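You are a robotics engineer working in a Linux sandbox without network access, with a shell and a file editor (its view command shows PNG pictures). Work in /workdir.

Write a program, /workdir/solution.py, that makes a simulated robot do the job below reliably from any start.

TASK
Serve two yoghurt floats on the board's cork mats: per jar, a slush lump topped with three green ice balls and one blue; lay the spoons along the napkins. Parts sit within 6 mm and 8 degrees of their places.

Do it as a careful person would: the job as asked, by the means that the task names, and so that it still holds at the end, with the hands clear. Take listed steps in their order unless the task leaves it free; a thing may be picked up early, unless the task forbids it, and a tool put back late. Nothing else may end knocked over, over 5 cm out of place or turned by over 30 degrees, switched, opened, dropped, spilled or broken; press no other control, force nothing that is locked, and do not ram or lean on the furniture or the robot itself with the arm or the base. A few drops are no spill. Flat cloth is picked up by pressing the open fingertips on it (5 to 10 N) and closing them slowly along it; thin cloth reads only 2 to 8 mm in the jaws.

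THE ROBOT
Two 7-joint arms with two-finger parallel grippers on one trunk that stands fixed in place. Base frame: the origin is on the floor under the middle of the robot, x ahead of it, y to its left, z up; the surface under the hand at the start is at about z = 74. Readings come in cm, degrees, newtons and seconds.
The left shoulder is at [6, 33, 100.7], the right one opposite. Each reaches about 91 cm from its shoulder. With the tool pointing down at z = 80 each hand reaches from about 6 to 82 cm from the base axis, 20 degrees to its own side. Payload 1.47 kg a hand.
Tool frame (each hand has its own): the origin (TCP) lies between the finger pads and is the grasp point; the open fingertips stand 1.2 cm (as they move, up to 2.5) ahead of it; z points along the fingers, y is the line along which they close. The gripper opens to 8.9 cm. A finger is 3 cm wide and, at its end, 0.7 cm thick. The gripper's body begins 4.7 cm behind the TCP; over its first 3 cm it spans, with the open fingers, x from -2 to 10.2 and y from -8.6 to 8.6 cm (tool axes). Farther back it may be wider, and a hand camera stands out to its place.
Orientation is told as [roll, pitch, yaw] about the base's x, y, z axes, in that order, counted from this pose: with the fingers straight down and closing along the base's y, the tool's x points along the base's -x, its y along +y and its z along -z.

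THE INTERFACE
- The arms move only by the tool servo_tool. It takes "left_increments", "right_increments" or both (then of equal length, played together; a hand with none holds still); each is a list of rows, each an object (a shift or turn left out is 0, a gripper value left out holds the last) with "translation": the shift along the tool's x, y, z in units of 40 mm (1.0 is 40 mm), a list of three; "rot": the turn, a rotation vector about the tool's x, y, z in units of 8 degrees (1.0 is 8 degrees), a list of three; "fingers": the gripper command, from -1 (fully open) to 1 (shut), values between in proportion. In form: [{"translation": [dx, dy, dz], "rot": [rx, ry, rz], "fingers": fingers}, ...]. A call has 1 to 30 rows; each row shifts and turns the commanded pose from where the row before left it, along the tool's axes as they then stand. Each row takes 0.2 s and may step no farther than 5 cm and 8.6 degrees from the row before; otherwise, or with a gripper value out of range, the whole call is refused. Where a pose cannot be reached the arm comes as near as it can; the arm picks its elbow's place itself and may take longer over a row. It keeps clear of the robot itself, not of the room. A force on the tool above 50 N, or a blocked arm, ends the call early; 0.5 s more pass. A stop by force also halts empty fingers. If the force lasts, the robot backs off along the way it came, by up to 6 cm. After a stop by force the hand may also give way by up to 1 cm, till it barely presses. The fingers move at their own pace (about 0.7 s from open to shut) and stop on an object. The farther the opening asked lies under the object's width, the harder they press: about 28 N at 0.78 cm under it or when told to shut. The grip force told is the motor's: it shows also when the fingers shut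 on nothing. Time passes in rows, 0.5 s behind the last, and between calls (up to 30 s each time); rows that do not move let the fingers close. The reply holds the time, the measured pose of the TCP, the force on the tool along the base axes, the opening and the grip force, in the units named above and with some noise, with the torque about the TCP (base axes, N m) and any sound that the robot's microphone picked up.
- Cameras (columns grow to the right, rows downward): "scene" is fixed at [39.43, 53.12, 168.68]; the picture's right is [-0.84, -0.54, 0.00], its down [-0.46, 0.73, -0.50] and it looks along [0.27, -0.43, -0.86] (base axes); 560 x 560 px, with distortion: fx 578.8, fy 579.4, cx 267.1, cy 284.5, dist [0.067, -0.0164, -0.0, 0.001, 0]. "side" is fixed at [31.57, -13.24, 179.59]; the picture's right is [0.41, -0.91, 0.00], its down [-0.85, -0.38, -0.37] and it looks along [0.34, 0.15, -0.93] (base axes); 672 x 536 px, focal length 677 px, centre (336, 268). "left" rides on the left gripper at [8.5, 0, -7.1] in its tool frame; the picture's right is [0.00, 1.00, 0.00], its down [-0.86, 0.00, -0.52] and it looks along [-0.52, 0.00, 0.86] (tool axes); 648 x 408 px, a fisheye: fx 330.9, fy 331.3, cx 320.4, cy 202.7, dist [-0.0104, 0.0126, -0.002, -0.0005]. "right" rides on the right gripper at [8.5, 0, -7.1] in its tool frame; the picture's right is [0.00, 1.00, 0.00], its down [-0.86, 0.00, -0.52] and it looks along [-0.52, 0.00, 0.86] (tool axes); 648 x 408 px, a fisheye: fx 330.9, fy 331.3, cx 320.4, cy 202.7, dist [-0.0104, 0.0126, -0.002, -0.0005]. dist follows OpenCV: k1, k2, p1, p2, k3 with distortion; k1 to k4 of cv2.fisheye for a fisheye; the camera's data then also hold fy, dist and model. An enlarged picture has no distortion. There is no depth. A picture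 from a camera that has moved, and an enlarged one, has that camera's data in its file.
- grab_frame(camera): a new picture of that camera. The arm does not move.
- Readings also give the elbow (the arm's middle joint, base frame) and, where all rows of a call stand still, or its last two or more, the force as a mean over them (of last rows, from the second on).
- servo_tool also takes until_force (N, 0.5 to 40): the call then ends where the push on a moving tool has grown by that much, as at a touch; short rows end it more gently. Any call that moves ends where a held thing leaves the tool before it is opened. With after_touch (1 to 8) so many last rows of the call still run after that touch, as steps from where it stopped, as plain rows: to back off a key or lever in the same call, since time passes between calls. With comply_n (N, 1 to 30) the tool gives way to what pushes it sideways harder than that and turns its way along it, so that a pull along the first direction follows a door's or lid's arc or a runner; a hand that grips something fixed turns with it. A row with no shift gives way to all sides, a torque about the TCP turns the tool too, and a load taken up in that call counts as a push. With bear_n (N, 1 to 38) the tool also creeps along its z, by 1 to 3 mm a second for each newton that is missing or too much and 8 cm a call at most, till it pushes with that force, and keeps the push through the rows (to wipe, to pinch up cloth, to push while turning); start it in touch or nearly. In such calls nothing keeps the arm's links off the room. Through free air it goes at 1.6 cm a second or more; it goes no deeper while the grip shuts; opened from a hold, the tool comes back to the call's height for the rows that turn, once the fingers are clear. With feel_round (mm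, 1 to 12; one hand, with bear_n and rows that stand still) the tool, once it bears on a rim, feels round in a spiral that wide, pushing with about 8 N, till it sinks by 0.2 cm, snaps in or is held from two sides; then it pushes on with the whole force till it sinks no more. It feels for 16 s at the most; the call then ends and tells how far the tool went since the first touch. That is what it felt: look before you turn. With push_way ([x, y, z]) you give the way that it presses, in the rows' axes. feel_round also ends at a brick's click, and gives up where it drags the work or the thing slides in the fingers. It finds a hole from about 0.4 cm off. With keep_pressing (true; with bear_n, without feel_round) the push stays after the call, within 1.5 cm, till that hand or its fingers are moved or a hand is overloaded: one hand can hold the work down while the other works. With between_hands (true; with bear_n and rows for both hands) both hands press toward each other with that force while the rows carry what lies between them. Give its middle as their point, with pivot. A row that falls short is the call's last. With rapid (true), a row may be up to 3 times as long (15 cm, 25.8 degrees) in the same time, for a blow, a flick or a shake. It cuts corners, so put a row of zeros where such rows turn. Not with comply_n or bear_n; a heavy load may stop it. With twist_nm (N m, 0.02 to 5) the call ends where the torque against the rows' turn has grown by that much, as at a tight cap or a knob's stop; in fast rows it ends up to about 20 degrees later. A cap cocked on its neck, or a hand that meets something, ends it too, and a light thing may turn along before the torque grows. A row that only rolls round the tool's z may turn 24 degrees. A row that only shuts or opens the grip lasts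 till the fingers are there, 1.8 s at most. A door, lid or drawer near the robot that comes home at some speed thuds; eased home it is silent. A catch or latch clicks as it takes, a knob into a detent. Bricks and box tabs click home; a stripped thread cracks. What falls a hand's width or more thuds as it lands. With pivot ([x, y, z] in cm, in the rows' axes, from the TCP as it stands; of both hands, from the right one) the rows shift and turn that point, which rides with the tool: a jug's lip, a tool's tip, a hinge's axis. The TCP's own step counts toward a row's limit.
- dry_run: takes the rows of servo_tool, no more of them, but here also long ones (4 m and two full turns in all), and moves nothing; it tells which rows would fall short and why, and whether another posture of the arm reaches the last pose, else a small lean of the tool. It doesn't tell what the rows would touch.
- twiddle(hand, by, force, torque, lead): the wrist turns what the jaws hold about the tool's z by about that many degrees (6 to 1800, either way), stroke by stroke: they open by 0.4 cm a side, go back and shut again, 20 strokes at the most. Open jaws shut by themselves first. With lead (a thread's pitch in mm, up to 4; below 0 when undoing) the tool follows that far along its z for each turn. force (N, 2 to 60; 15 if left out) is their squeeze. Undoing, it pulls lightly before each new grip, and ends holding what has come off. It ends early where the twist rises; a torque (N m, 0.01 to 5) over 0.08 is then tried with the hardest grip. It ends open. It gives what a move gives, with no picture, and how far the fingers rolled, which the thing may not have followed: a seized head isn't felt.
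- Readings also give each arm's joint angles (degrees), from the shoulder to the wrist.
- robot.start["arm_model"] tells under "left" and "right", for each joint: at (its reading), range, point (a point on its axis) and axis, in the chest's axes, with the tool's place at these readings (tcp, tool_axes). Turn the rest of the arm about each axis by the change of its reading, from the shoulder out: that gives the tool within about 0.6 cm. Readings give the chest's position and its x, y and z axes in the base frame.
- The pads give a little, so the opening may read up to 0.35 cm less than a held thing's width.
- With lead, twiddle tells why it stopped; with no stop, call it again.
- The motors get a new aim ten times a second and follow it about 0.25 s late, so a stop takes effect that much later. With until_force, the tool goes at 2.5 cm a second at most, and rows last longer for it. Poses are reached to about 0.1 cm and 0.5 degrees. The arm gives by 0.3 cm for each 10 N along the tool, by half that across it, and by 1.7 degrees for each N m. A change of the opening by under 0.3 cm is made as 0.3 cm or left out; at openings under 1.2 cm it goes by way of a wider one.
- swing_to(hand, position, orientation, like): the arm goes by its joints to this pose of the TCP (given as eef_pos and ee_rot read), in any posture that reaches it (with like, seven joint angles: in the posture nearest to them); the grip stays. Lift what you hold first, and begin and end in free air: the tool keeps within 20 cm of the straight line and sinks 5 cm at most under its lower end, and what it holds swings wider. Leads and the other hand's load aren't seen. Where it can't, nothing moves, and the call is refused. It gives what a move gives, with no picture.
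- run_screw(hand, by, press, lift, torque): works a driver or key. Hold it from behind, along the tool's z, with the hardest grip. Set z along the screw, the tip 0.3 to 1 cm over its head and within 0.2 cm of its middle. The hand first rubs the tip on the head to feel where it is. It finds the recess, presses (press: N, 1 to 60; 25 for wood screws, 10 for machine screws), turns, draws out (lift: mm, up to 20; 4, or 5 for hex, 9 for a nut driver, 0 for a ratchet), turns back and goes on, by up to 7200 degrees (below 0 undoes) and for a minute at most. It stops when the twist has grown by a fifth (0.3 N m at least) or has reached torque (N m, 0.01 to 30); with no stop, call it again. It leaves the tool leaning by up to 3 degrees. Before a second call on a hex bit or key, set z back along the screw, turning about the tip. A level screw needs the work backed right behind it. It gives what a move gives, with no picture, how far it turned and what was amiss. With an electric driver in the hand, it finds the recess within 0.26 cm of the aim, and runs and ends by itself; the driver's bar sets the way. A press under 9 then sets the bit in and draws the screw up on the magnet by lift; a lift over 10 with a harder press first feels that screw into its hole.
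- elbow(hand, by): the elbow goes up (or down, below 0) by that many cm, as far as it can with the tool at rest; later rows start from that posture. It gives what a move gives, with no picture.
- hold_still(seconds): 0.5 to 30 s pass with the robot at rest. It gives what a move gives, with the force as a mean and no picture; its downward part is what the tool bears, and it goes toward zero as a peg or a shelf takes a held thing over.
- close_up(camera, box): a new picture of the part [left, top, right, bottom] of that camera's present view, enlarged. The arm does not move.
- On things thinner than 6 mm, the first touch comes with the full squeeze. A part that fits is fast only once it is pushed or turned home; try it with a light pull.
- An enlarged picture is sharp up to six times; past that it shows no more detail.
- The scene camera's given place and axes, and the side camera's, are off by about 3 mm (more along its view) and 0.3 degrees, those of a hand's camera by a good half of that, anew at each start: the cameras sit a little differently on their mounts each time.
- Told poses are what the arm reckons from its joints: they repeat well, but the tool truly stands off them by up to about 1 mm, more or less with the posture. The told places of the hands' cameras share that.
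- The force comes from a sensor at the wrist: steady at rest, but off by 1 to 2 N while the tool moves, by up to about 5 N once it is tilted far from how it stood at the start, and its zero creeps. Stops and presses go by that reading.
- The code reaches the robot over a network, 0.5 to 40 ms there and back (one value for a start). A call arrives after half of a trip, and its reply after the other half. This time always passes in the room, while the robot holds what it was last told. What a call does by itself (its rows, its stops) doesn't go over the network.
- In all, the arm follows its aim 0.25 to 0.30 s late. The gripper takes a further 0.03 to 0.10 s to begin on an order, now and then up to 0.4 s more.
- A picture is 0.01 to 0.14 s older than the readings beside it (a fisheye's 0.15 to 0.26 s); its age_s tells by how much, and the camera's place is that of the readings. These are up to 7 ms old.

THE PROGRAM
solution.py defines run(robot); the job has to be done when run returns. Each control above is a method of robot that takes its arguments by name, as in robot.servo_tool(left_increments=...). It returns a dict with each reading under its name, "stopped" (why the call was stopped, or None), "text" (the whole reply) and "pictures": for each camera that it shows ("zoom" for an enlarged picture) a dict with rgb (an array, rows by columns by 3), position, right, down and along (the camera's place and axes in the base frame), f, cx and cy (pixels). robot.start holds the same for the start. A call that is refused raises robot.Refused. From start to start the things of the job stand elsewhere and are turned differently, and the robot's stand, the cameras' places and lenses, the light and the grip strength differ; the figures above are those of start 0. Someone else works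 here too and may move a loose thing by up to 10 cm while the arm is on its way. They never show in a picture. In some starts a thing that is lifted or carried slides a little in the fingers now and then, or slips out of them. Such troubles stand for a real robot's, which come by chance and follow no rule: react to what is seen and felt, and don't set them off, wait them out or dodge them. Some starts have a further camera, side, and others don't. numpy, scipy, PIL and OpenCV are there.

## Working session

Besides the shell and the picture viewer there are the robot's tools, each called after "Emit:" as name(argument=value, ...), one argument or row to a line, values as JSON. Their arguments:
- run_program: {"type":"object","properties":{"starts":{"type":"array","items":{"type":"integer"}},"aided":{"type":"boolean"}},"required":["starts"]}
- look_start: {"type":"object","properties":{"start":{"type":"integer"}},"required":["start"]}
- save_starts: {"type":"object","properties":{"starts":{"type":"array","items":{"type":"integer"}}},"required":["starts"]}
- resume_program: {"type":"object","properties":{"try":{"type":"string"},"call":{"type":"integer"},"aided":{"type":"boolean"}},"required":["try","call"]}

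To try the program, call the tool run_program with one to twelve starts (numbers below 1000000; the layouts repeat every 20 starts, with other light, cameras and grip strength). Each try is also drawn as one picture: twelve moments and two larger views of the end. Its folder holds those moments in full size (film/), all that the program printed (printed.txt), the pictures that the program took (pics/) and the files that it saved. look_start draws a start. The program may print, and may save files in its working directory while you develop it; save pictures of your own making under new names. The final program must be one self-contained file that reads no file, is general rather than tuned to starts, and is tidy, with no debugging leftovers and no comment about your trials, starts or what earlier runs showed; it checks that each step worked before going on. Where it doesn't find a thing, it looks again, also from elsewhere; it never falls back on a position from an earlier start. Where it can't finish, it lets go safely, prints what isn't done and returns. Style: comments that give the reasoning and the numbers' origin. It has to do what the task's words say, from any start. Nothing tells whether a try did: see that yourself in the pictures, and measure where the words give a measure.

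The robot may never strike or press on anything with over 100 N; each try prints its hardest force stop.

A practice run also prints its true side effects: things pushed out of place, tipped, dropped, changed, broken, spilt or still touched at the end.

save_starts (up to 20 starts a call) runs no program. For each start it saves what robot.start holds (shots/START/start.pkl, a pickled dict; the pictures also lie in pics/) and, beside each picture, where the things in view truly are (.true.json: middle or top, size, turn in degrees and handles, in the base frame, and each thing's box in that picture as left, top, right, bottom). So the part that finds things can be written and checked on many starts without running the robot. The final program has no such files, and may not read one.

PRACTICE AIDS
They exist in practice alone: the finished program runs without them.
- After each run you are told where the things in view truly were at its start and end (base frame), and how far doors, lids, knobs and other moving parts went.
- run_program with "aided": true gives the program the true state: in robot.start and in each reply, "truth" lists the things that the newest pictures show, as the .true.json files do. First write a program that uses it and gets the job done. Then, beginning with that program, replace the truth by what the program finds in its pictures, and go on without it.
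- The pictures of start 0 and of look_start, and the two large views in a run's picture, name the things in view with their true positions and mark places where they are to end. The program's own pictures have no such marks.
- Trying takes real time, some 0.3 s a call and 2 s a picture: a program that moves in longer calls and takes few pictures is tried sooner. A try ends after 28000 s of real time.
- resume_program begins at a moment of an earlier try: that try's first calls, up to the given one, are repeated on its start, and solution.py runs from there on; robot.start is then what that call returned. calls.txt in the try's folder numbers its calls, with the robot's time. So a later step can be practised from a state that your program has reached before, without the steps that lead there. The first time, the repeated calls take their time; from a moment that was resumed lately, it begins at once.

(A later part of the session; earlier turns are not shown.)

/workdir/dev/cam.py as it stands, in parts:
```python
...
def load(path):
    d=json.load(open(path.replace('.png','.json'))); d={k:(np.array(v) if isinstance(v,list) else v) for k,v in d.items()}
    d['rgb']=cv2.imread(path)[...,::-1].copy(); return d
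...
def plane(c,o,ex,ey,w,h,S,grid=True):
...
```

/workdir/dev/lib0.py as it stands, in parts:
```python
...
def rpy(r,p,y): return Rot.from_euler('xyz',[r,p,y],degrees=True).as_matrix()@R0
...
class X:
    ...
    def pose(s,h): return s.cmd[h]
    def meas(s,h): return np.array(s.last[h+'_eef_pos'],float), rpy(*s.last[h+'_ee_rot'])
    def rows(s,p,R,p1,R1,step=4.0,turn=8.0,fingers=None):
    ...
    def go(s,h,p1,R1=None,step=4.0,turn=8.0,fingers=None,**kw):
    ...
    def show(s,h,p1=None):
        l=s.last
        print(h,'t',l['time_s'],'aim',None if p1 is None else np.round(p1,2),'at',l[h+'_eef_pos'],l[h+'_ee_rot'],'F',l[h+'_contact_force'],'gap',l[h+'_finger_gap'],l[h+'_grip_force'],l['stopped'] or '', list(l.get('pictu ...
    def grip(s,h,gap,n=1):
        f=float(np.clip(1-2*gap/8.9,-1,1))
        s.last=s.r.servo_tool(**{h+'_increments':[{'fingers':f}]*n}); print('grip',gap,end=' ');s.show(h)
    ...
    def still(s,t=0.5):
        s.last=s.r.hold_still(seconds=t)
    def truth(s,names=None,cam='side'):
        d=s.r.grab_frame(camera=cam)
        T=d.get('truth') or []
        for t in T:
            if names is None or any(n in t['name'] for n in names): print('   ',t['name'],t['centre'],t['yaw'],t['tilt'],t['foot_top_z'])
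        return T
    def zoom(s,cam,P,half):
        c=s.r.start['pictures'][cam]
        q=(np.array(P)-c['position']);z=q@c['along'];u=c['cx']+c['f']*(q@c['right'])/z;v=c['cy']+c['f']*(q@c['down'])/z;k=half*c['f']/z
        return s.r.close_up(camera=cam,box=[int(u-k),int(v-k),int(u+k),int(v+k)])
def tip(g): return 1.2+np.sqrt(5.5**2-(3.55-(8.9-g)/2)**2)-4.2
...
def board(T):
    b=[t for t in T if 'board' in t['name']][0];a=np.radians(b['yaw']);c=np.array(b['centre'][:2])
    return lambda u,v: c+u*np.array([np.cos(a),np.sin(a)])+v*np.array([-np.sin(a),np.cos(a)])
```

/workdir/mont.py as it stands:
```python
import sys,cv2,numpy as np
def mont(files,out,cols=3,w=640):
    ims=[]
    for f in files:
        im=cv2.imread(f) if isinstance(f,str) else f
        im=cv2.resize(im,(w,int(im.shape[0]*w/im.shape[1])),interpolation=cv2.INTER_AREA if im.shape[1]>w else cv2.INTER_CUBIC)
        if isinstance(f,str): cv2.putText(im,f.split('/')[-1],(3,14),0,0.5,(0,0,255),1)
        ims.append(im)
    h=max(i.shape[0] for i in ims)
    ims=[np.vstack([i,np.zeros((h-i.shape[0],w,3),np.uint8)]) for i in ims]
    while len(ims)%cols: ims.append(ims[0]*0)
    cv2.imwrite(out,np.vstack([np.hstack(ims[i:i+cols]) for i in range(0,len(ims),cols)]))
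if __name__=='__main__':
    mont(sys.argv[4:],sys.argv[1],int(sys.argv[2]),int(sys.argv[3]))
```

Emit:
run_program(
  starts=[3],
  aided=true,
)

```text
start 3: the program ran to its end; ended at 96 s after 88 calls; force stops 0; side effects: none; picture: runs/005_start3/film.png
truly, at the start (base frame, cm): serving board middle [59.8, 4.4, 74.9], turned -92.0 degrees; glass jar middle [60.1, 30.2, 78.6], turned -101.0 degrees; slush lump middle [43.6, 30.7, 75.7], turned -95.0 degrees; float spoon middle [73.1, -20.2, 76.1], turned -104.0 degrees; green ice ball middle [41.2, -13.8, 75.2], turned -170.0 degrees; green ice ball middle [34.8, -18.7, 75.2], turned -136.0 degrees; green ice ball middle [83.4, -5.8, 75.2], turned 91.0 degrees; blue ice ball middle [40.3, -36.3, 75.2], turned 58.0 degrees; glass jar middle [76.8, 26.4, 78.6], turned -22.0 degrees; slush lump middle [42.9, 22.7, 75.7], turned -95.0 degrees; float spoon middle [71.8, -25.2, 76.1], turned -104.0 degrees; green ice ball middle [70.5, -4.4, 75.2], turned -51.0 degrees; green ice ball middle [42.2, 7.1, 75.2], turned 115.0 degrees; green ice ball middle [73.2, 14.6, 75.2], turned -105.0 degrees; blue ice ball middle [75.6, -7.7, 75.2], turned -71.0 degrees; slush dish middle [43.2, 26.7, 74.4], turned -95.0 degrees
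truly, at the end (base frame, cm): serving board middle [59.8, 4.4, 74.9], turned -92.0 degrees; glass jar middle [59.6, -0.6, 79.8], turned -101.0 degrees; slush lump middle [60.8, 14.9, 79.9], turned -147.0 degrees; float spoon middle [73.1, -20.2, 76.1], turned -104.0 degrees; green ice ball middle [41.2, -13.8, 75.2], turned -170.0 degrees; green ice ball middle [34.8, -18.7, 75.2], turned -136.0 degrees; green ice ball middle [83.4, -5.8, 75.2], turned 91.0 degrees; blue ice ball middle [40.3, -36.3, 75.2], turned 58.0 degrees; glass jar middle [60.0, 15.4, 79.8], turned -24.0 degrees; slush lump middle [59.4, -0.8, 79.9], turned -96.0 degrees; float spoon middle [71.8, -25.2, 76.1], turned -104.0 degrees; green ice ball middle [70.5, -4.4, 75.2], turned -51.0 degrees; green ice ball middle [42.2, 7.1, 75.2], turned 115.0 degrees; green ice ball middle [73.2, 14.6, 75.2], turned -105.0 degrees; blue ice ball middle [75.6, -7.7, 75.2], turned -71.0 degrees; slush dish middle [43.2, 26.7, 74.4], turned -95.0 degrees
1]
grip 5.6 left t 69.0 aim None at [59.58, -0.68, 87.14] [-0.5, 0.0, 85.0] F [-0.1, -0.1, -0.1] gap 5.6 0.1  []
[59.62550252 -0.59695414]
    glass jar [59.6, -0.6, 79.8] -101.0 0 [75.2, 84.4]
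    slush lump [43.6, 30.7, 75.7] -95.0 0 [74.4, 77.0]
    glass jar [60.0, 15.4, 79.8] -24.0 0 [75.2, 84.4]
    slush lump [59.4, -0.8, 79.9] -96.0 0 [78.6, 81.2]
left t 71.6 aim [59.63 -0.6  94.  ] at [59.58, -0.66, 93.93] [-0.2, 0.0, 85.0] F [-0.6, 0.2, -0.4] gap 5.6 0.0  []
left t 72.4 aim [59.63 -0.6  94.  ] at [59.6, -0.68, 93.99] [-0.2, 0.0, 85.0] F [0.3, 0.2, 0.0] gap 5.6 0.1  []
left t 74.8 aim [43.6 30.7 90. ] at [43.53, 30.62, 89.86] [-0.3, 0.2, 85.1] F [-0.2, -0.2, -0.5] gap 6.4 0.0  []
left t 75.9 aim [43.6  30.7  80.16] at [43.61, 30.64, 80.03] [-0.1, 0.0, 85.0] F [-0.1, -0.3, -0.5] gap 6.4 0.0  []
left t 76.9 aim [43.6  30.7  78.16] at [43.61, 30.64, 78.09] [-0.2, 0.0, 85.0] F [0.1, 0.1, -0.2] gap 6.4 0.0  []
grip 5.4 left t 78.0 aim None at [43.61, 30.63, 78.07] [-0.2, 0.0, 85.0] F [0.0, 0.1, 0.0] gap 5.4 0.0  []
grip 5.1 left t 79.0 aim None at [43.61, 30.63, 78.07] [-0.2, 0.0, 85.0] F [0.0, 0.1, -0.1] gap 5.08 0.0  []
grip 4.8 left t 80.0 aim None at [43.61, 30.63, 78.07] [-0.2, 0.0, 85.0] F [-0.2, 0.2, 0.1] gap 4.84 1.5  []
grip 4.5 left t 80.9 aim None at [43.61, 30.63, 78.09] [-0.2, 0.0, 85.0] F [-0.1, 0.3, 0.5] gap 4.72 6.7  []
left t 82.9 aim [43.6 30.7 91. ] at [43.52, 30.59, 90.89] [-0.3, 0.0, 85.0] F [0.2, 0.3, -0.6] gap 4.72 6.5  []
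    slush lump [43.6, 30.6, 88.5] -95.0 0 [87.2, 89.8]
    slush lump [59.4, -0.8, 79.9] -96.0 0 [78.6, 81.2]
left t 85.9 aim [60.18 15.39 91.  ] at [60.1, 15.3, 90.98] [-0.4, 0.1, 85.0] F [0.2, 0.2, -1.0] gap 4.72 6.8  []
left t 87.3 aim [60.18 15.39 87.16] at [60.1, 15.31, 87.19] [-0.4, 0.1, 85.0] F [0.1, 0.1, -0.3] gap 4.72 7.4  []
    slush lump [60.1, 15.3, 84.8] -95.0 0 [83.5, 86.2]
    slush lump [59.4, -0.8, 79.9] -96.0 0 [78.6, 81.2]
grip 5.6 left t 90.6 aim None at [60.17, 15.28, 87.11] [-0.4, 0.1, 85.0] F [-0.1, 0.0, -0.2] gap 5.6 0.1  []
[60.18389446 15.3932991 ]
    glass jar [59.6, -0.6, 79.8] -101.0 0 [75.2, 84.4]
    slush lump [60.8, 14.9, 79.9] -147.0 0 [78.6, 81.2]
    glass jar [60.0, 15.4, 79.8] -24.0 0 [75.2, 84.4]
    slush lump [59.4, -0.8, 79.9] -96.0 0 [78.6, 81.2]
left t 93.2 aim [60.18 15.39 94.  ] at [60.12, 15.32, 93.96] [-0.4, 0.1, 85.0] F [0.4, 0.1, -0.5] gap 5.6 0.2  []
left t 96.0 aim [ 40  35 100] at [39.9, 34.81, 99.89] [-0.2, -0.4, -0.2] F [-0.4, -0.4, -0.6] gap 5.6 0.1  []
```

```bash
cd /workdir; head -62 runs/005_start3/printed.txt | cut -c1-150; ls runs/005_start3/pics/*.png | xargs -n1 basename | tr '\n' ' '; python3 mont.py m.png 4 480 $(ls runs/005_start3/pics/*{left,zoom}.png | sort | sed -n 2,17p)
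```

```text
right t 1.6 aim [ 40 -35 100] at [39.97, -35.03, 99.95] [0.1, 0.0, 0.1] F [-0.1, 0.1, -0.1] gap 8.88 0.1  []
left t 3.1 aim [60.1 30.2 92. ] at [60.18, 30.21, 92.07] [0.0, 0.3, 30.0] F [0.5, -0.4, 0.2] gap 8.88 0.0  []
left t 4.1 aim [60.1 30.2 84. ] at [60.11, 30.21, 84.0] [0.0, 0.2, 30.0] F [0.5, 0.4, -0.2] gap 8.88 0.0  []
left t 5.5 aim [60.1 30.2 80. ] at [60.13, 30.11, 79.91] [-0.1, 0.2, 29.9] F [0.2, -0.4, 0.2] gap 8.88 0.1  []
grip 7.0 left t 7.2 aim None at [60.11, 30.24, 80.05] [-0.1, 0.1, 30.0] F [-1.1, 0.4, 3.4] gap 7.68 27.8  []
left t 8.7 aim None at [60.1, 30.25, 80.05] [-0.1, 0.1, 30.0] F [0.9, 0.3, 2.0] gap 7.68 28.3  []
left t 10.2 aim [60.1 30.2 85. ] at [60.08, 30.24, 85.0] [-0.1, 0.2, 30.0] F [0.0, -0.3, -2.3] gap 7.68 27.4  []
left t 11.8 aim None at [60.08, 30.26, 85.0] [-0.1, 0.2, 30.0] F [0.0, -0.2, -2.3] gap 7.68 27.5  []
    glass jar [60.1, 30.2, 83.5] -101.0 0 [78.9, 88.2]
    glass jar [76.8, 26.4, 78.6] -22.0 0 [74.0, 83.2]
left t 15.6 aim [59.63 -0.6  85.  ] at [59.64, -0.53, 84.95] [0.0, 0.1, 30.0] F [0.4, 0.2, -2.4] gap 7.68 27.3  []
    glass jar [59.6, -0.5, 83.5] -101.0 0 [78.9, 88.2]
    glass jar [76.8, 26.4, 78.6] -22.0 0 [74.0, 83.2]
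left t 16.9 aim [59.63 -0.6  82.2 ] at [59.57, -0.57, 82.16] [0.0, 0.1, 30.0] F [0.1, 0.1, -2.7] gap 7.68 27.0  []
left t 17.9 aim None at [59.59, -0.58, 82.21] [-0.1, 0.1, 30.0] F [0.2, 0.1, -2.5] gap 7.68 27.6  []
left t 21.3 aim [59.63 -0.6  80.5 ] at [59.57, -0.56, 81.24] [-0.1, 0.1, 30.0] F [0.1, 0.1, -2.1] gap 7.68 27.6 stopped in row 14 (left hand): the for
left t 22.3 aim None at [59.59, -0.56, 81.26] [-0.1, 0.1, 30.0] F [0.0, 0.0, -2.4] gap 7.68 27.8  []
grip 8.9 left t 23.5 aim None at [59.59, -0.56, 81.26] [-0.1, 0.1, 30.0] F [-0.1, -0.2, -0.2] gap 8.84 0.0  []
left t 25.3 aim [59.63 -0.6  90.  ] at [59.56, -0.7, 89.98] [-0.1, 0.2, 29.9] F [-0.2, -0.3, -0.7] gap 8.84 0.1  []
[59.62550252 -0.59695414]
    glass jar [59.6, -0.6, 79.8] -101.0 0 [75.2, 84.4]
    glass jar [76.8, 26.4, 78.6] -22.0 0 [74.0, 83.2]
left t 28.1 aim [76.8 26.4 92. ] at [76.84, 26.31, 92.0] [-0.1, -15.2, -0.1] F [0.1, 0.4, 0.1] gap 8.88 0.0  []
left t 29.4 aim [75.76 26.4  83.86] at [75.69, 26.34, 83.8] [0.0, -15.0, 0.0] F [0.2, 0.4, -0.2] gap 8.84 0.0  []
left t 30.9 aim [76.8 26.4 80. ] at [76.76, 26.37, 80.01] [0.0, -15.0, 0.0] F [0.4, 0.1, 0.2] gap 8.84 0.0  []
grip 7.0 left t 32.6 aim None at [76.76, 26.36, 80.01] [0.0, -15.0, 0.0] F [0.1, 0.1, 0.4] gap 7.72 27.6  []
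left t 34.2 aim None at [76.75, 26.36, 80.01] [0.0, -15.0, 0.0] F [-0.5, 0.3, 0.8] gap 7.72 27.6  []
left t 35.7 aim [76.8 26.4 85. ] at [76.78, 26.36, 84.99] [0.0, -15.0, 0.0] F [0.4, 0.4, -2.3] gap 7.72 27.6  []
left t 37.3 aim None at [76.8, 26.35, 85.0] [0.0, -15.0, 0.0] F [0.5, 0.2, -2.5] gap 7.72 27.7  []
    glass jar [59.6, -0.6, 79.8] -101.0 0 [75.2, 84.4]
    glass jar [76.8, 26.4, 83.6] -22.0 0 [79.0, 88.2]
left t 40.1 aim [60.18 15.39 85.  ] at [60.2, 15.35, 84.99] [0.1, -14.8, 0.1] F [0.0, 0.5, -2.6] gap 7.57 16.1  []
    glass jar [59.6, -0.6, 79.8] -101.0 0 [75.2, 84.4]
    glass jar [60.2, 15.3, 83.0] -24.0 3 [78.1, 87.9]
left t 41.3 aim [60.18 15.39 82.2 ] at [60.2, 15.35, 82.2] [0.2, -14.9, 0.0] F [0.6, 0.6, -2.0] gap 7.57 15.3  []
left t 42.3 aim None at [60.23, 15.36, 82.25] [0.2, -14.9, 0.0] F [0.5, 0.5, -1.7] gap 7.57 16.1  []
left t 44.0 aim [60.18 15.39 80.5 ] at [60.25, 15.38, 81.94] [0.2, -14.8, 0.0] F [0.5, 0.4, -1.9] gap 7.57 15.9 stopped in row 6 (left hand): the forc
left t 45.1 aim None at [60.27, 15.37, 81.95] [0.2, -14.9, 0.0] F [0.6, 0.3, -2.0] gap 7.57 15.5  []
grip 8.9 left t 46.2 aim None at [60.27, 15.37, 81.95] [0.2, -14.9, 0.0] F [0.1, 0.5, 0.4] gap 8.84 0.0  []
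left t 47.8 aim [60.18 15.39 90.  ] at [60.16, 15.39, 90.03] [0.0, -15.2, 0.1] F [0.1, 0.6, -0.1] gap 8.84 0.0  []
[60.18389446 15.3932991 ]
    glass jar [59.6, -0.6, 79.8] -101.0 0 [75.2, 84.4]
    glass jar [60.0, 15.4, 79.8] -24.0 0 [75.2, 84.4]
left t 50.6 aim [60.18 15.39 94.  ] at [60.15, 15.33, 93.94] [-0.3, -0.1, 85.1] F [0.1, 0.2, -0.6] gap 8.84 0.0  []
left t 52.9 aim [42.9 22.7 90. ] at [42.97, 22.63, 89.91] [-0.3, -0.1, 85.0] F [0.1, -0.2, -0.2] gap 6.36 0.0  []
left t 54.2 aim [42.9  22.7  80.16] at [42.97, 22.62, 80.07] [-0.2, -0.1, 85.0] F [-0.3, -0.3, 0.0] gap 6.36 0.0  []
left t 55.2 aim [42.9  22.7  78.16] at [42.95, 22.6, 78.11] [-0.2, -0.1, 85.0] F [0.2, -0.1, -0.1] gap 6.36 0.2  []
grip 5.4 left t 56.4 aim None at [42.94, 22.61, 78.11] [-0.2, -0.1, 85.0] F [0.1, -0.2, -0.2] gap 5.36 0.1  []
grip 5.1 left t 58.1 aim None at [42.93, 22.61, 78.11] [-0.2, -0.1, 85.0] F [0.1, 0.0, -0.1] gap 5.04 0.0  []
grip 4.8 left t 59.1 aim None at [42.93, 22.61, 78.12] [-0.2, -0.1, 85.0] F [-0.1, -0.1, 0.0] gap 4.84 2.0  []
grip 4.5 left t 60.2 aim None at [42.95, 22.6, 78.13] [-0.2, -0.1, 85.0] F [-0.4, 0.1, 2.3] gap 4.72 7.3  []
left t 62.2 aim [42.9 22.7 91. ] at [42.83, 22.73, 90.86] [-0.2, -0.1, 85.0] F [0.2, 0.5, -1.0] gap 4.72 7.3  []
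    slush lump [43.6, 30.7, 75.7] -95.0 0 [74.4, 77.0]
    slush lump [42.9, 22.8, 88.4] -95.0 0 [87.1, 89.7]
left t 65.0 aim [59.63 -0.6  91.  ] at [59.63, -0.68, 90.97] [-0.5, 0.0, 85.0] F [-0.2, 0.1, -0.3] gap 4.72 7.4  []
left t 66.4 aim [59.63 -0.6  87.16] at [59.6, -0.68, 87.13] [-0.5, 0.0, 85.0] F [0.0, -0.2, -0.2] gap 4.72 7.1  []
    slush lump [43.6, 30.7, 75.7] -95.0 0 [74.4, 77.0]
    slush lump [59.6, -0.6, 84.7] -95.0 0 [83.4, 86.1]
grip 5.6 left t 69.0 aim None at [59.58, -0.68, 87.14] [-0.5, 0.0, 85.0] F [-0.1, -0.1, -0.1] gap 5.6 0.1  []
[59.62550252 -0.59695414]
    glass jar [59.6, -0.6, 79.8] -101.0 0 [75.2, 84.4]
    slush lump [43.6, 30.7, 75.7] -95.0 0 [74.4, 77.0]
000_left.png 000_right.png 000_scene.png 000_side.png 011_side.png 012_left.png 014_side.png 015_left.png 024_side.png 034_side.png 035_left.png 038_side.png 039_left.png 047_side.png 059_side.png 060_left.png 063_left.png 066_side.png 067_left.png 068_zoom.png 072_side.png 073_left.png 086_side.png 087_left.png 089_left.png 093_side.png 094_left.png 095_zoom.png 099_side.png 100_left.png 103_zoom.png 104_zoom.png 
```

View /workdir/m.png

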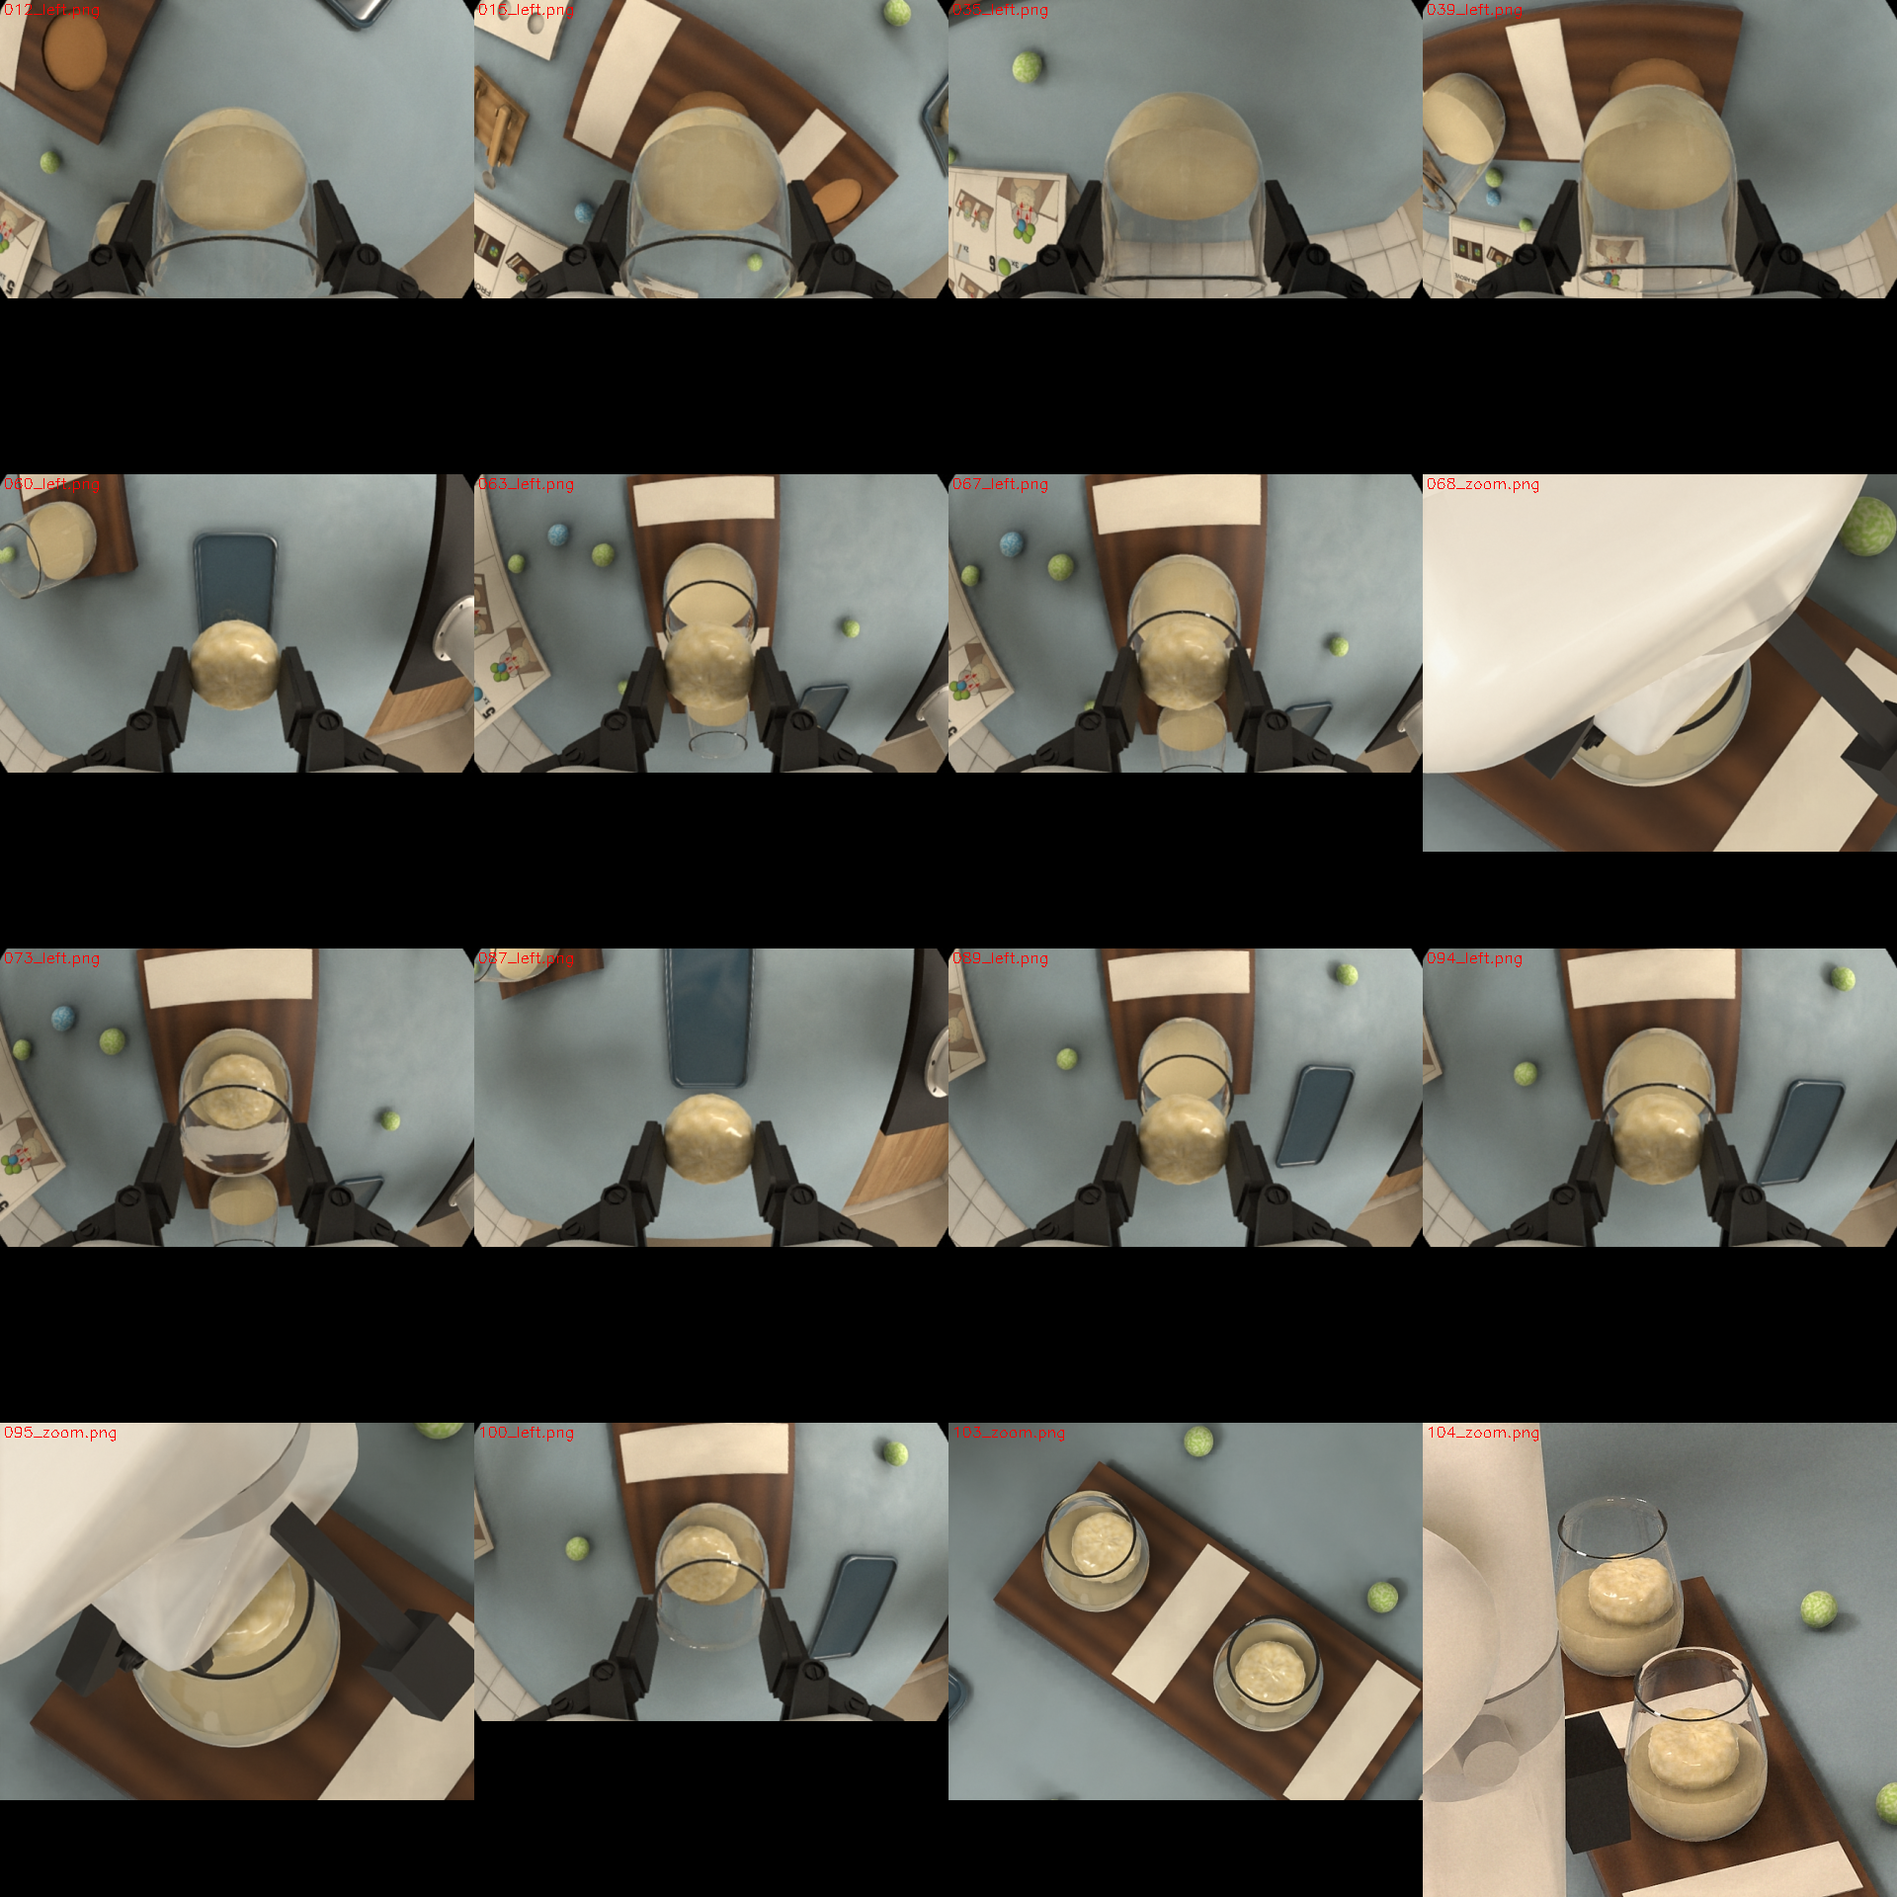

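```bash
cd /workdir; cat dev/lib0.py > solution.py; cat >> solution.py <<'E'
def run(robot):
    x=X(robot);T=x.truth([]);B=board(T)
    R=rpy(0,0,-30)
    m=B(5,0)
    def near(T,m,n):
        for t in T:
            if n in t['name'] and np.hypot(*(np.array(t['centre'][:2])-m))<6: print('    ',t['name'],np.round(np.array(t['centre'][:2])-m,2),t['centre'][2],t['yaw'],t['tilt'])
    for b,(u,v) in zip(([41.2,-13.8],[34.8,-18.7],[42.2,7.1],[40.3,-36.3]),((-1,1),(1,1),(-1,-1),(1,-1))):
        x.go('right',[*b,92],R,fingers=1-2*4/8.9)
        z=75.2-.35+tip(2.4)
        x.go('right',[*b,z+2],R);x.go('right',[*b,z],R,step=1)
        x.grip('right',2.1,3)
        x.go('right',[*b,90],R,step=2)
        q=B(5+u*1.2,v*1.2)
        x.go('right',[*q,90],R,step=3)
        x.go('right',[*q,84.4+.25+tip(2.4)],R,step=1);x.still(); near(x.truth([],'right'),m,'');x.show('right')
        x.grip('right',4,2);
        print('aim',q-m);near(x.truth([],'right'),m,'');x.still(2);near(x.truth([],'right'),m,'')
        x.go('right',[*q,92],R)
    x.go('right',[40,-30,100],R)
    # drag test
    m=B(-11,0);R=rpy(0,0,60)
    x.go('left',[60.5,15.1,90],R,fingers=1-2*.1/8.9)
    x.go('left',[60.5,15.1,81.2+2.45+.6],R,step=1);x.still();x.show('left')
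    x.go('left',[60.5,15.1,81.2+2.45-.5],R,step=.07,until_force=1.5);x.still();x.show('left')
    p=x.cmd['left'][0]
    x.go('left',p+[0,0,-.1],R);x.still();x.show('left');near(x.truth([],'left'),m,'')
    x.go('left',p+[-.7,.5,-.1],R,step=.1);x.still();x.show('left');near(x.truth([],'left'),m,'')
    x.go('left',p+[-.7,.5,8],R,step=1);near(x.truth([],'left'),m,'')
    x.go('left',[40,35,100],rpy(0,0,0))
    x.zoom('side',[*B(-3,0),80],14)
E
```

```text
(no output)
```

Emit:
resume_program(
  try="005_start3",
  call=88,
  aided=true,
)

```text
start 3: the program crashed; ended at 194 s after 72 calls; force stops 0; side effects: none; picture: runs/006_start3/film.png
truly, at the start (base frame, cm): serving board middle [59.8, 4.4, 74.9], turned -92.0 degrees; glass jar middle [60.1, 30.2, 78.6], turned -101.0 degrees; slush lump middle [43.6, 30.7, 75.7], turned -95.0 degrees; float spoon middle [73.1, -20.2, 76.1], turned -104.0 degrees; green ice ball middle [41.2, -13.8, 75.2], turned -170.0 degrees; green ice ball middle [34.8, -18.7, 75.2], turned -136.0 degrees; green ice ball middle [83.4, -5.8, 75.2], turned 91.0 degrees; blue ice ball middle [40.3, -36.3, 75.2], turned 58.0 degrees; glass jar middle [76.8, 26.4, 78.6], turned -22.0 degrees; slush lump middle [42.9, 22.7, 75.7], turned -95.0 degrees; float spoon middle [71.8, -25.2, 76.1], turned -104.0 degrees; green ice ball middle [70.5, -4.4, 75.2], turned -51.0 degrees; green ice ball middle [42.2, 7.1, 75.2], turned 115.0 degrees; green ice ball middle [73.2, 14.6, 75.2], turned -105.0 degrees; blue ice ball middle [75.6, -7.7, 75.2], turned -71.0 degrees; slush dish middle [43.2, 26.7, 74.4], turned -95.0 degrees
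truly, at the end (base frame, cm): serving board middle [59.8, 4.4, 74.9], turned -92.0 degrees; glass jar middle [59.6, -0.6, 79.8], turned -101.0 degrees; slush lump middle [59.9, 15.4, 79.9], turned -146.0 degrees; float spoon middle [73.1, -20.2, 76.1], turned -104.0 degrees; green ice ball middle [60.9, 0.6, 82.4], turned -170.0 degrees; green ice ball middle [60.8, -1.8, 82.4], turned -136.0 degrees; green ice ball middle [83.4, -5.8, 75.2], turned 91.0 degrees; blue ice ball middle [58.4, -1.8, 82.4], turned 58.0 degrees; glass jar middle [60.0, 15.4, 79.8], turned -24.0 degrees; slush lump middle [59.4, -0.8, 79.9], turned -96.0 degrees; float spoon middle [71.8, -25.2, 76.1], turned -104.0 degrees; green ice ball middle [70.5, -4.4, 75.2], turned -51.0 degrees; green ice ball middle [58.5, 0.7, 82.4], turned 115.0 degrees; green ice ball middle [73.2, 14.6, 75.2], turned -105.0 degrees; blue ice ball middle [75.6, -7.7, 75.2], turned -71.0 degrees; slush dish middle [43.2, 26.7, 74.4], turned -95.0 degrees
 ball [ 1.17 -1.2 ] 82.4 -136.0 1
     blue ice ball [-1.23 -1.2 ] 82.4 58.0 1
     slush lump [-0.23 -0.2 ] 79.9 -96.0 0
     green ice ball [-1.13  1.3 ] 82.4 115.0 5
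right t 171.6 aim [58.38 -1.75 92.  ] at [58.31, -1.73, 92.13] [0.0, 0.2, -29.8] F [-0.1, -0.1, -0.1] gap 4.0 0.1  []
right t 174.0 aim [ 40 -30 100] at [40.07, -30.0, 100.08] [0.2, 0.0, -29.7] F [-0.2, 0.3, -0.3] gap 4.0 0.1  []
left t 177.0 aim [60.5 15.1 90. ] at [60.51, 15.26, 89.93] [0.2, 0.1, 59.9] F [0.4, -0.1, -0.2] gap 0.0 22.4  []
left t 179.6 aim [60.5  15.1  84.25] at [60.53, 15.15, 84.2] [0.2, 0.1, 59.9] F [0.3, -0.4, -0.5] gap 0.0 23.2  []
left t 180.6 aim None at [60.53, 15.16, 84.2] [0.2, 0.1, 59.9] F [0.4, -0.4, -0.4] gap 0.0 22.6  []
left t 183.5 aim [60.5  15.1  83.15] at [60.56, 15.17, 83.55] [0.2, 0.1, 59.9] F [0.3, -0.4, 0.6] gap 0.0 22.4 stopped in row 12 (left hand): the force on the tool changed by as much as was asked; the commanded pose now lies on the row's line, as far along as the tool got []
left t 184.5 aim None at [60.58, 15.17, 83.56] [0.2, 0.1, 59.9] F [0.3, -0.3, 0.5] gap 0.0 22.5  []
left t 185.3 aim [60.56 15.17 83.45] at [60.6, 15.16, 83.54] [0.1, 0.1, 59.9] F [0.5, -0.5, 1.3] gap 0.0 22.3  []
left t 186.3 aim None at [60.6, 15.16, 83.53] [0.1, 0.1, 59.9] F [1.1, -0.7, 1.7] gap 0.0 21.9  []
     slush lump [ 0.62 -0.49] 79.9 -147.0 0
     glass jar [-0.18  0.01] 79.8 -24.0 0
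left t 188.7 aim [59.86 15.67 83.45] at [59.81, 15.64, 83.52] [0.1, 0.0, 60.4] F [1.0, -0.6, 2.3] gap 0.0 22.0  []
left t 189.8 aim None at [59.81, 15.64, 83.52] [0.1, 0.0, 60.4] F [1.0, -0.5, 2.3] gap 0.0 22.3  []
     slush lump [-0.18 -0.09] 79.9 -146.0 0
     glass jar [-0.18  0.01] 79.8 -24.0 0
left t 192.2 aim [59.86 15.67 91.55] at [59.81, 15.65, 91.55] [0.1, 0.1, 60.4] F [0.3, -0.2, -0.4] gap 0.0 22.6  []
     slush lump [-0.28  0.01] 79.9 -146.0 0
     glass jar [-0.18  0.01] 79.8 -24.0 0
left t 194.4 aim [ 40  35 100] at [39.77, 34.88, 99.97] [-0.3, -0.3, 0.1] F [0.0, -0.2, -0.6] gap 0.0 22.7  []
Traceback (most recent call last):
  File "solution.py", line 87, in run
    x.zoom('side',[*B(-3,0),80],14)
    ~~~~~~^^^^^^^^^^^^^^^^^^^^^^^^^
  File "solution.py", line 49, in zoom
    c=s.r.start['pictures'][cam]
      ~~~~~~~~~~~~~~~~~~~~~^^^^^
KeyError: 'side'
```

```bash
cd /workdir; grep -v '^right t' runs/006_start3/printed.txt | head -64 | cut -c1-150 | grep -v 'jar\|lump'; python3 mont.py m.png 3 648 $(ls runs/006_start3/pics/*{left,right}.png | sort | tail -9 | sed -n '1p;3,4p;6,8p')
```

```text
grip 2.1 right t 101.8 aim None at [41.17, -13.8, 77.28] [0.1, 0.2, -29.7] F [-0.1, 0.0, -0.1] gap 2.2 3.4 stopped in row 3 (right hand): the held thi
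     serving board [0.17 5.  ] 74.9 -92.0 0
     green ice ball [1.17 1.2 ] 84.9 -170.0 0
grip 4 right t 109.5 aim None at [60.74, 0.6, 87.1] [0.1, 0.2, -29.7] F [-0.3, 0.0, -0.3] gap 4.0 0.1  []
aim [1.24114839 1.1573896 ]
     serving board [0.17 5.  ] 74.9 -92.0 0
     green ice ball [1.17 1.2 ] 82.4 -170.0 1
     serving board [0.17 5.  ] 74.9 -92.0 0
     green ice ball [1.17 1.2 ] 82.4 -170.0 1
grip 2.1 right t 119.8 aim None at [34.73, -18.69, 77.32] [0.1, 0.2, -29.8] F [-0.3, 0.2, -0.1] gap 2.16 2.1  []
     serving board [0.17 5.  ] 74.9 -92.0 0
     green ice ball [1.17 1.2 ] 82.4 -170.0 1
     green ice ball [ 1.17 -1.2 ] 84.9 -136.0 0
grip 4 right t 127.9 aim None at [60.71, -1.79, 87.14] [0.1, 0.2, -29.8] F [-0.2, 0.0, -0.1] gap 4.0 0.0  []
aim [ 1.1573896  -1.24114839]
     serving board [0.17 5.  ] 74.9 -92.0 0
     green ice ball [1.17 1.2 ] 82.4 -170.0 1
     green ice ball [ 1.17 -1.2 ] 82.4 -136.0 1
     serving board [0.17 5.  ] 74.9 -92.0 0
     green ice ball [1.17 1.2 ] 82.4 -170.0 1
     green ice ball [ 1.17 -1.2 ] 82.4 -136.0 1
grip 2.1 right t 139.0 aim None at [42.01, 7.12, 77.44] [0.1, 0.2, -29.8] F [0.0, 0.3, -0.1] gap 2.2 3.3 stopped in row 3 (right hand): the held thing
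     serving board [0.17 5.  ] 74.9 -92.0 0
     green ice ball [1.17 1.2 ] 82.4 -170.0 1
     green ice ball [ 1.17 -1.2 ] 82.4 -136.0 1
     green ice ball [-1.13  1.2 ] 84.9 115.0 0
grip 4 right t 146.3 aim None at [58.32, 0.66, 87.22] [0.1, 0.2, -29.8] F [0.1, 0.1, 0.0] gap 4.0 0.0  []
aim [-1.1573896   1.24114839]
     serving board [0.17 5.  ] 74.9 -92.0 0
     green ice ball [1.17 1.2 ] 82.4 -170.0 1
     green ice ball [ 1.17 -1.2 ] 82.4 -136.0 1
     green ice ball [-1.13  1.2 ] 82.4 115.0 1
     serving board [0.17 5.  ] 74.9 -92.0 0
     green ice ball [1.27 1.2 ] 82.4 -170.0 6
     green ice ball [ 1.17 -1.2 ] 82.4 -136.0 1
     green ice ball [-1.13  1.2 ] 82.4 115.0 2
grip 2.1 right t 159.4 aim None at [40.27, -36.35, 77.42] [0.0, 0.2, -29.8] F [-0.2, -0.1, 0.0] gap 2.16 2.3  []
     serving board [0.17 5.  ] 74.9 -92.0 0
     green ice ball [1.27 1.2 ] 82.4 -170.0 6
     green ice ball [ 1.17 -1.2 ] 82.4 -136.0 1
     blue ice ball [-1.23 -1.1 ] 84.9 58.0 1
     green ice ball [-1.13  1.2 ] 82.4 115.0 2
grip 4 right t 168.0 aim None at [58.34, -1.7, 87.19] [0.0, 0.2, -29.8] F [-0.1, 0.0, -0.2] gap 4.0 0.1  []
aim [-1.24114839 -1.1573896 ]
```

View /workdir/m.png

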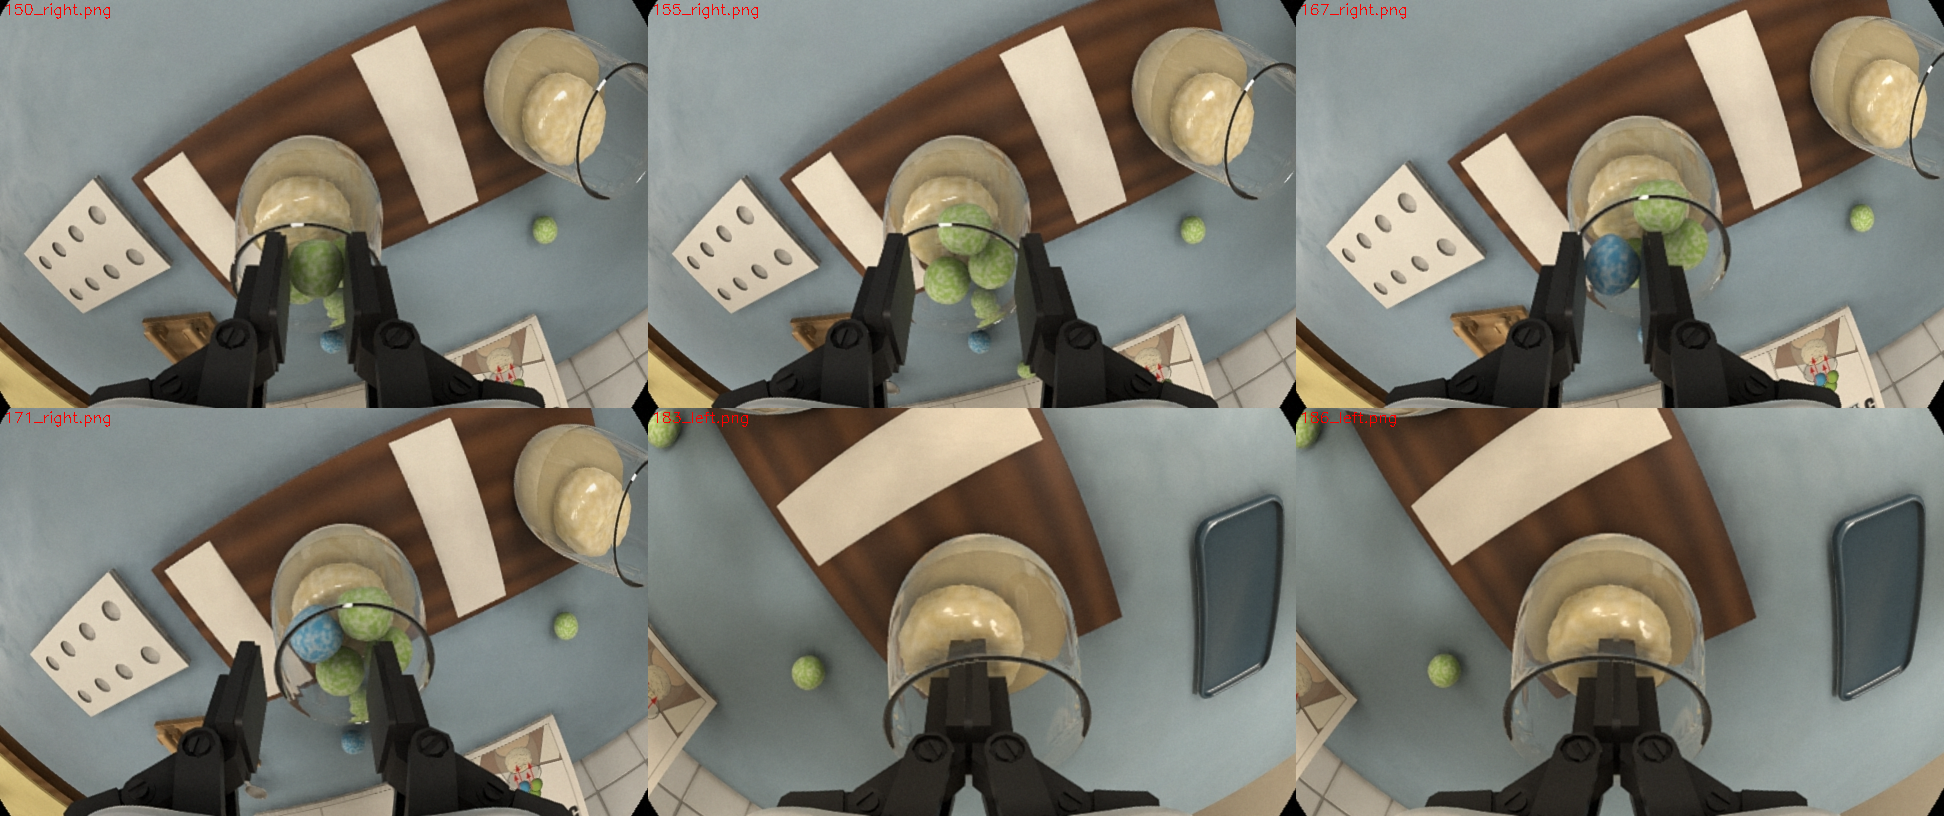

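```bash
cd /workdir; grep -m1 'held thi' runs/006_start3/printed.txt; cat > t1.py <<'E'
import sys,glob,pickle;sys.path.insert(0,'dev')
from cam import *
from lib0 import rpy
ims=[]
for s in range(20):
    d=pickle.load(open(f'shots/{s}/start.pkl','rb'));P=d['pictures']
    o=[]
    for k in ('scene','side','left','right'):
        c=P[k]
        e=''
        if k in('left','right'):
            R=rpy(*d[k+'_ee_rot']);e=(R.T@(c['position']-d[k+'_eef_pos'])).round(1),(R.T@c['along']).round(2)
        else: e=c['position'].round(0)
        o.append(f"{c['rgb'].shape[1]}x{c['rgb'].shape[0]} f{c['f']:.0f} {c.get('model','')[:3]} {e}".replace('array','').replace(' ',' '))
    if s<8: print(s,' | '.join(o))
    im=plane(P['side'],[68,0,74],[0,-1,0],[-1,0,0],130,90,3.6,False)
    for x in range(30,120,10): cv2.line(im,(0,int((113-x)*3.6)),(8,int((113-x)*3.6)),(0,0,255));cv2.putText(im,str(x),(9,int((113-x)*3.6)+3),0,.3,(0,0,255))
    cv2.putText(im,str(s),(420,310),0,.7,(0,0,255),2)
    ims.append(im)
cv2.imwrite('m.png',np.vstack([np.hstack(ims[i:i+4]) for i in range(0,20,4)]))
E
python3 t1.py
```

```text
grip 2.1 right t 101.8 aim None at [41.17, -13.8, 77.28] [0.1, 0.2, -29.7] F [-0.1, 0.0, -0.1] gap 2.2 3.4 stopped in row 3 (right hand): the held thing left the tool; the commanded pose is now the measured one []
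0 560x560 f579 rad [ 39.  53. 169.] | 672x536 f677  [ 32. -13. 180.] | 648x408 f331 fis (([ 8.4, -0. , -7.1]), ([-0.52,  0.  ,  0.86])) | 648x408 f331 fis (([ 8.5, -0.1, -7.1]), ([-0.52,  0.  ,  0.86]))
1 560x560 f771 rad [ 35. 105. 163.] | 672x536 f717  [ 31.  -6. 180.] | 648x408 f331 fis (([ 8.6, -0.1, -7.1]), ([-0.52, -0.  ,  0.86])) | 648x408 f331 fis (([ 8.6,  0.1, -7.1]), ([-0.52, -0.  ,  0.86]))
2 560x560 f465 rad [ 74. -73. 144.] | 672x536 f631  [ 20.   3. 181.] | 648x408 f331 fis (([ 8.4, -0.1, -7.1]), ([-0.52, -0.  ,  0.86])) | 648x408 f331 fis (([ 8.6, -0. , -7.1]), ([-0.52,  0.  ,  0.86]))
3 560x560 f771 rad [ 29. -97. 166.] | 672x536 f582  [ 40.  -6. 179.] | 648x408 f331 fis (([ 8.5, -0. , -7.1]), ([-0.52,  0.  ,  0.86])) | 648x408 f331 fis (([ 8.6,  0. , -7.1]), ([-0.52,  0.  ,  0.86]))
4 560x560 f533 rad [ 33.  72. 147.] | 672x536 f725  [ 13.  23. 212.] | 648x408 f331 fis (([ 8.4,  0. , -7.1]), ([-0.52, -0.  ,  0.86])) | 648x408 f331 fis (([ 8.5, -0.1, -7.1]), ([-0.52, -0.  ,  0.86]))
5 560x560 f656 rad [ 43. -85. 158.] | 672x536 f673  [ 30.  -7. 189.] | 648x408 f331 fis (([ 8.4,  0.1, -7.1]), ([-0.52, -0.  ,  0.86])) | 648x408 f331 fis (([ 8.5, -0.1, -7.1]), ([-0.52, -0.  ,  0.86]))
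6 560x560 f557 rad [ 88. -52. 165.] | 672x536 f630  [ 19.  -4. 186.] | 648x408 f331 fis (([ 8.5,  0. , -7.1]), ([-0.52,  0.  ,  0.86])) | 648x408 f331 fis (([ 8.4, -0. , -7.1]), ([-0.52, -0.  ,  0.86]))
7 560x560 f602 rad [  7.  79. 145.] | 672x536 f555  [ 32.  24. 188.] | 648x408 f331 fis (([ 8.4, -0. , -7.1]), ([-0.52,  0.  ,  0.86])) | 648x408 f331 fis (([ 8.5, -0. , -7.1]), ([-0.52,  0.  ,  0.86]))
```

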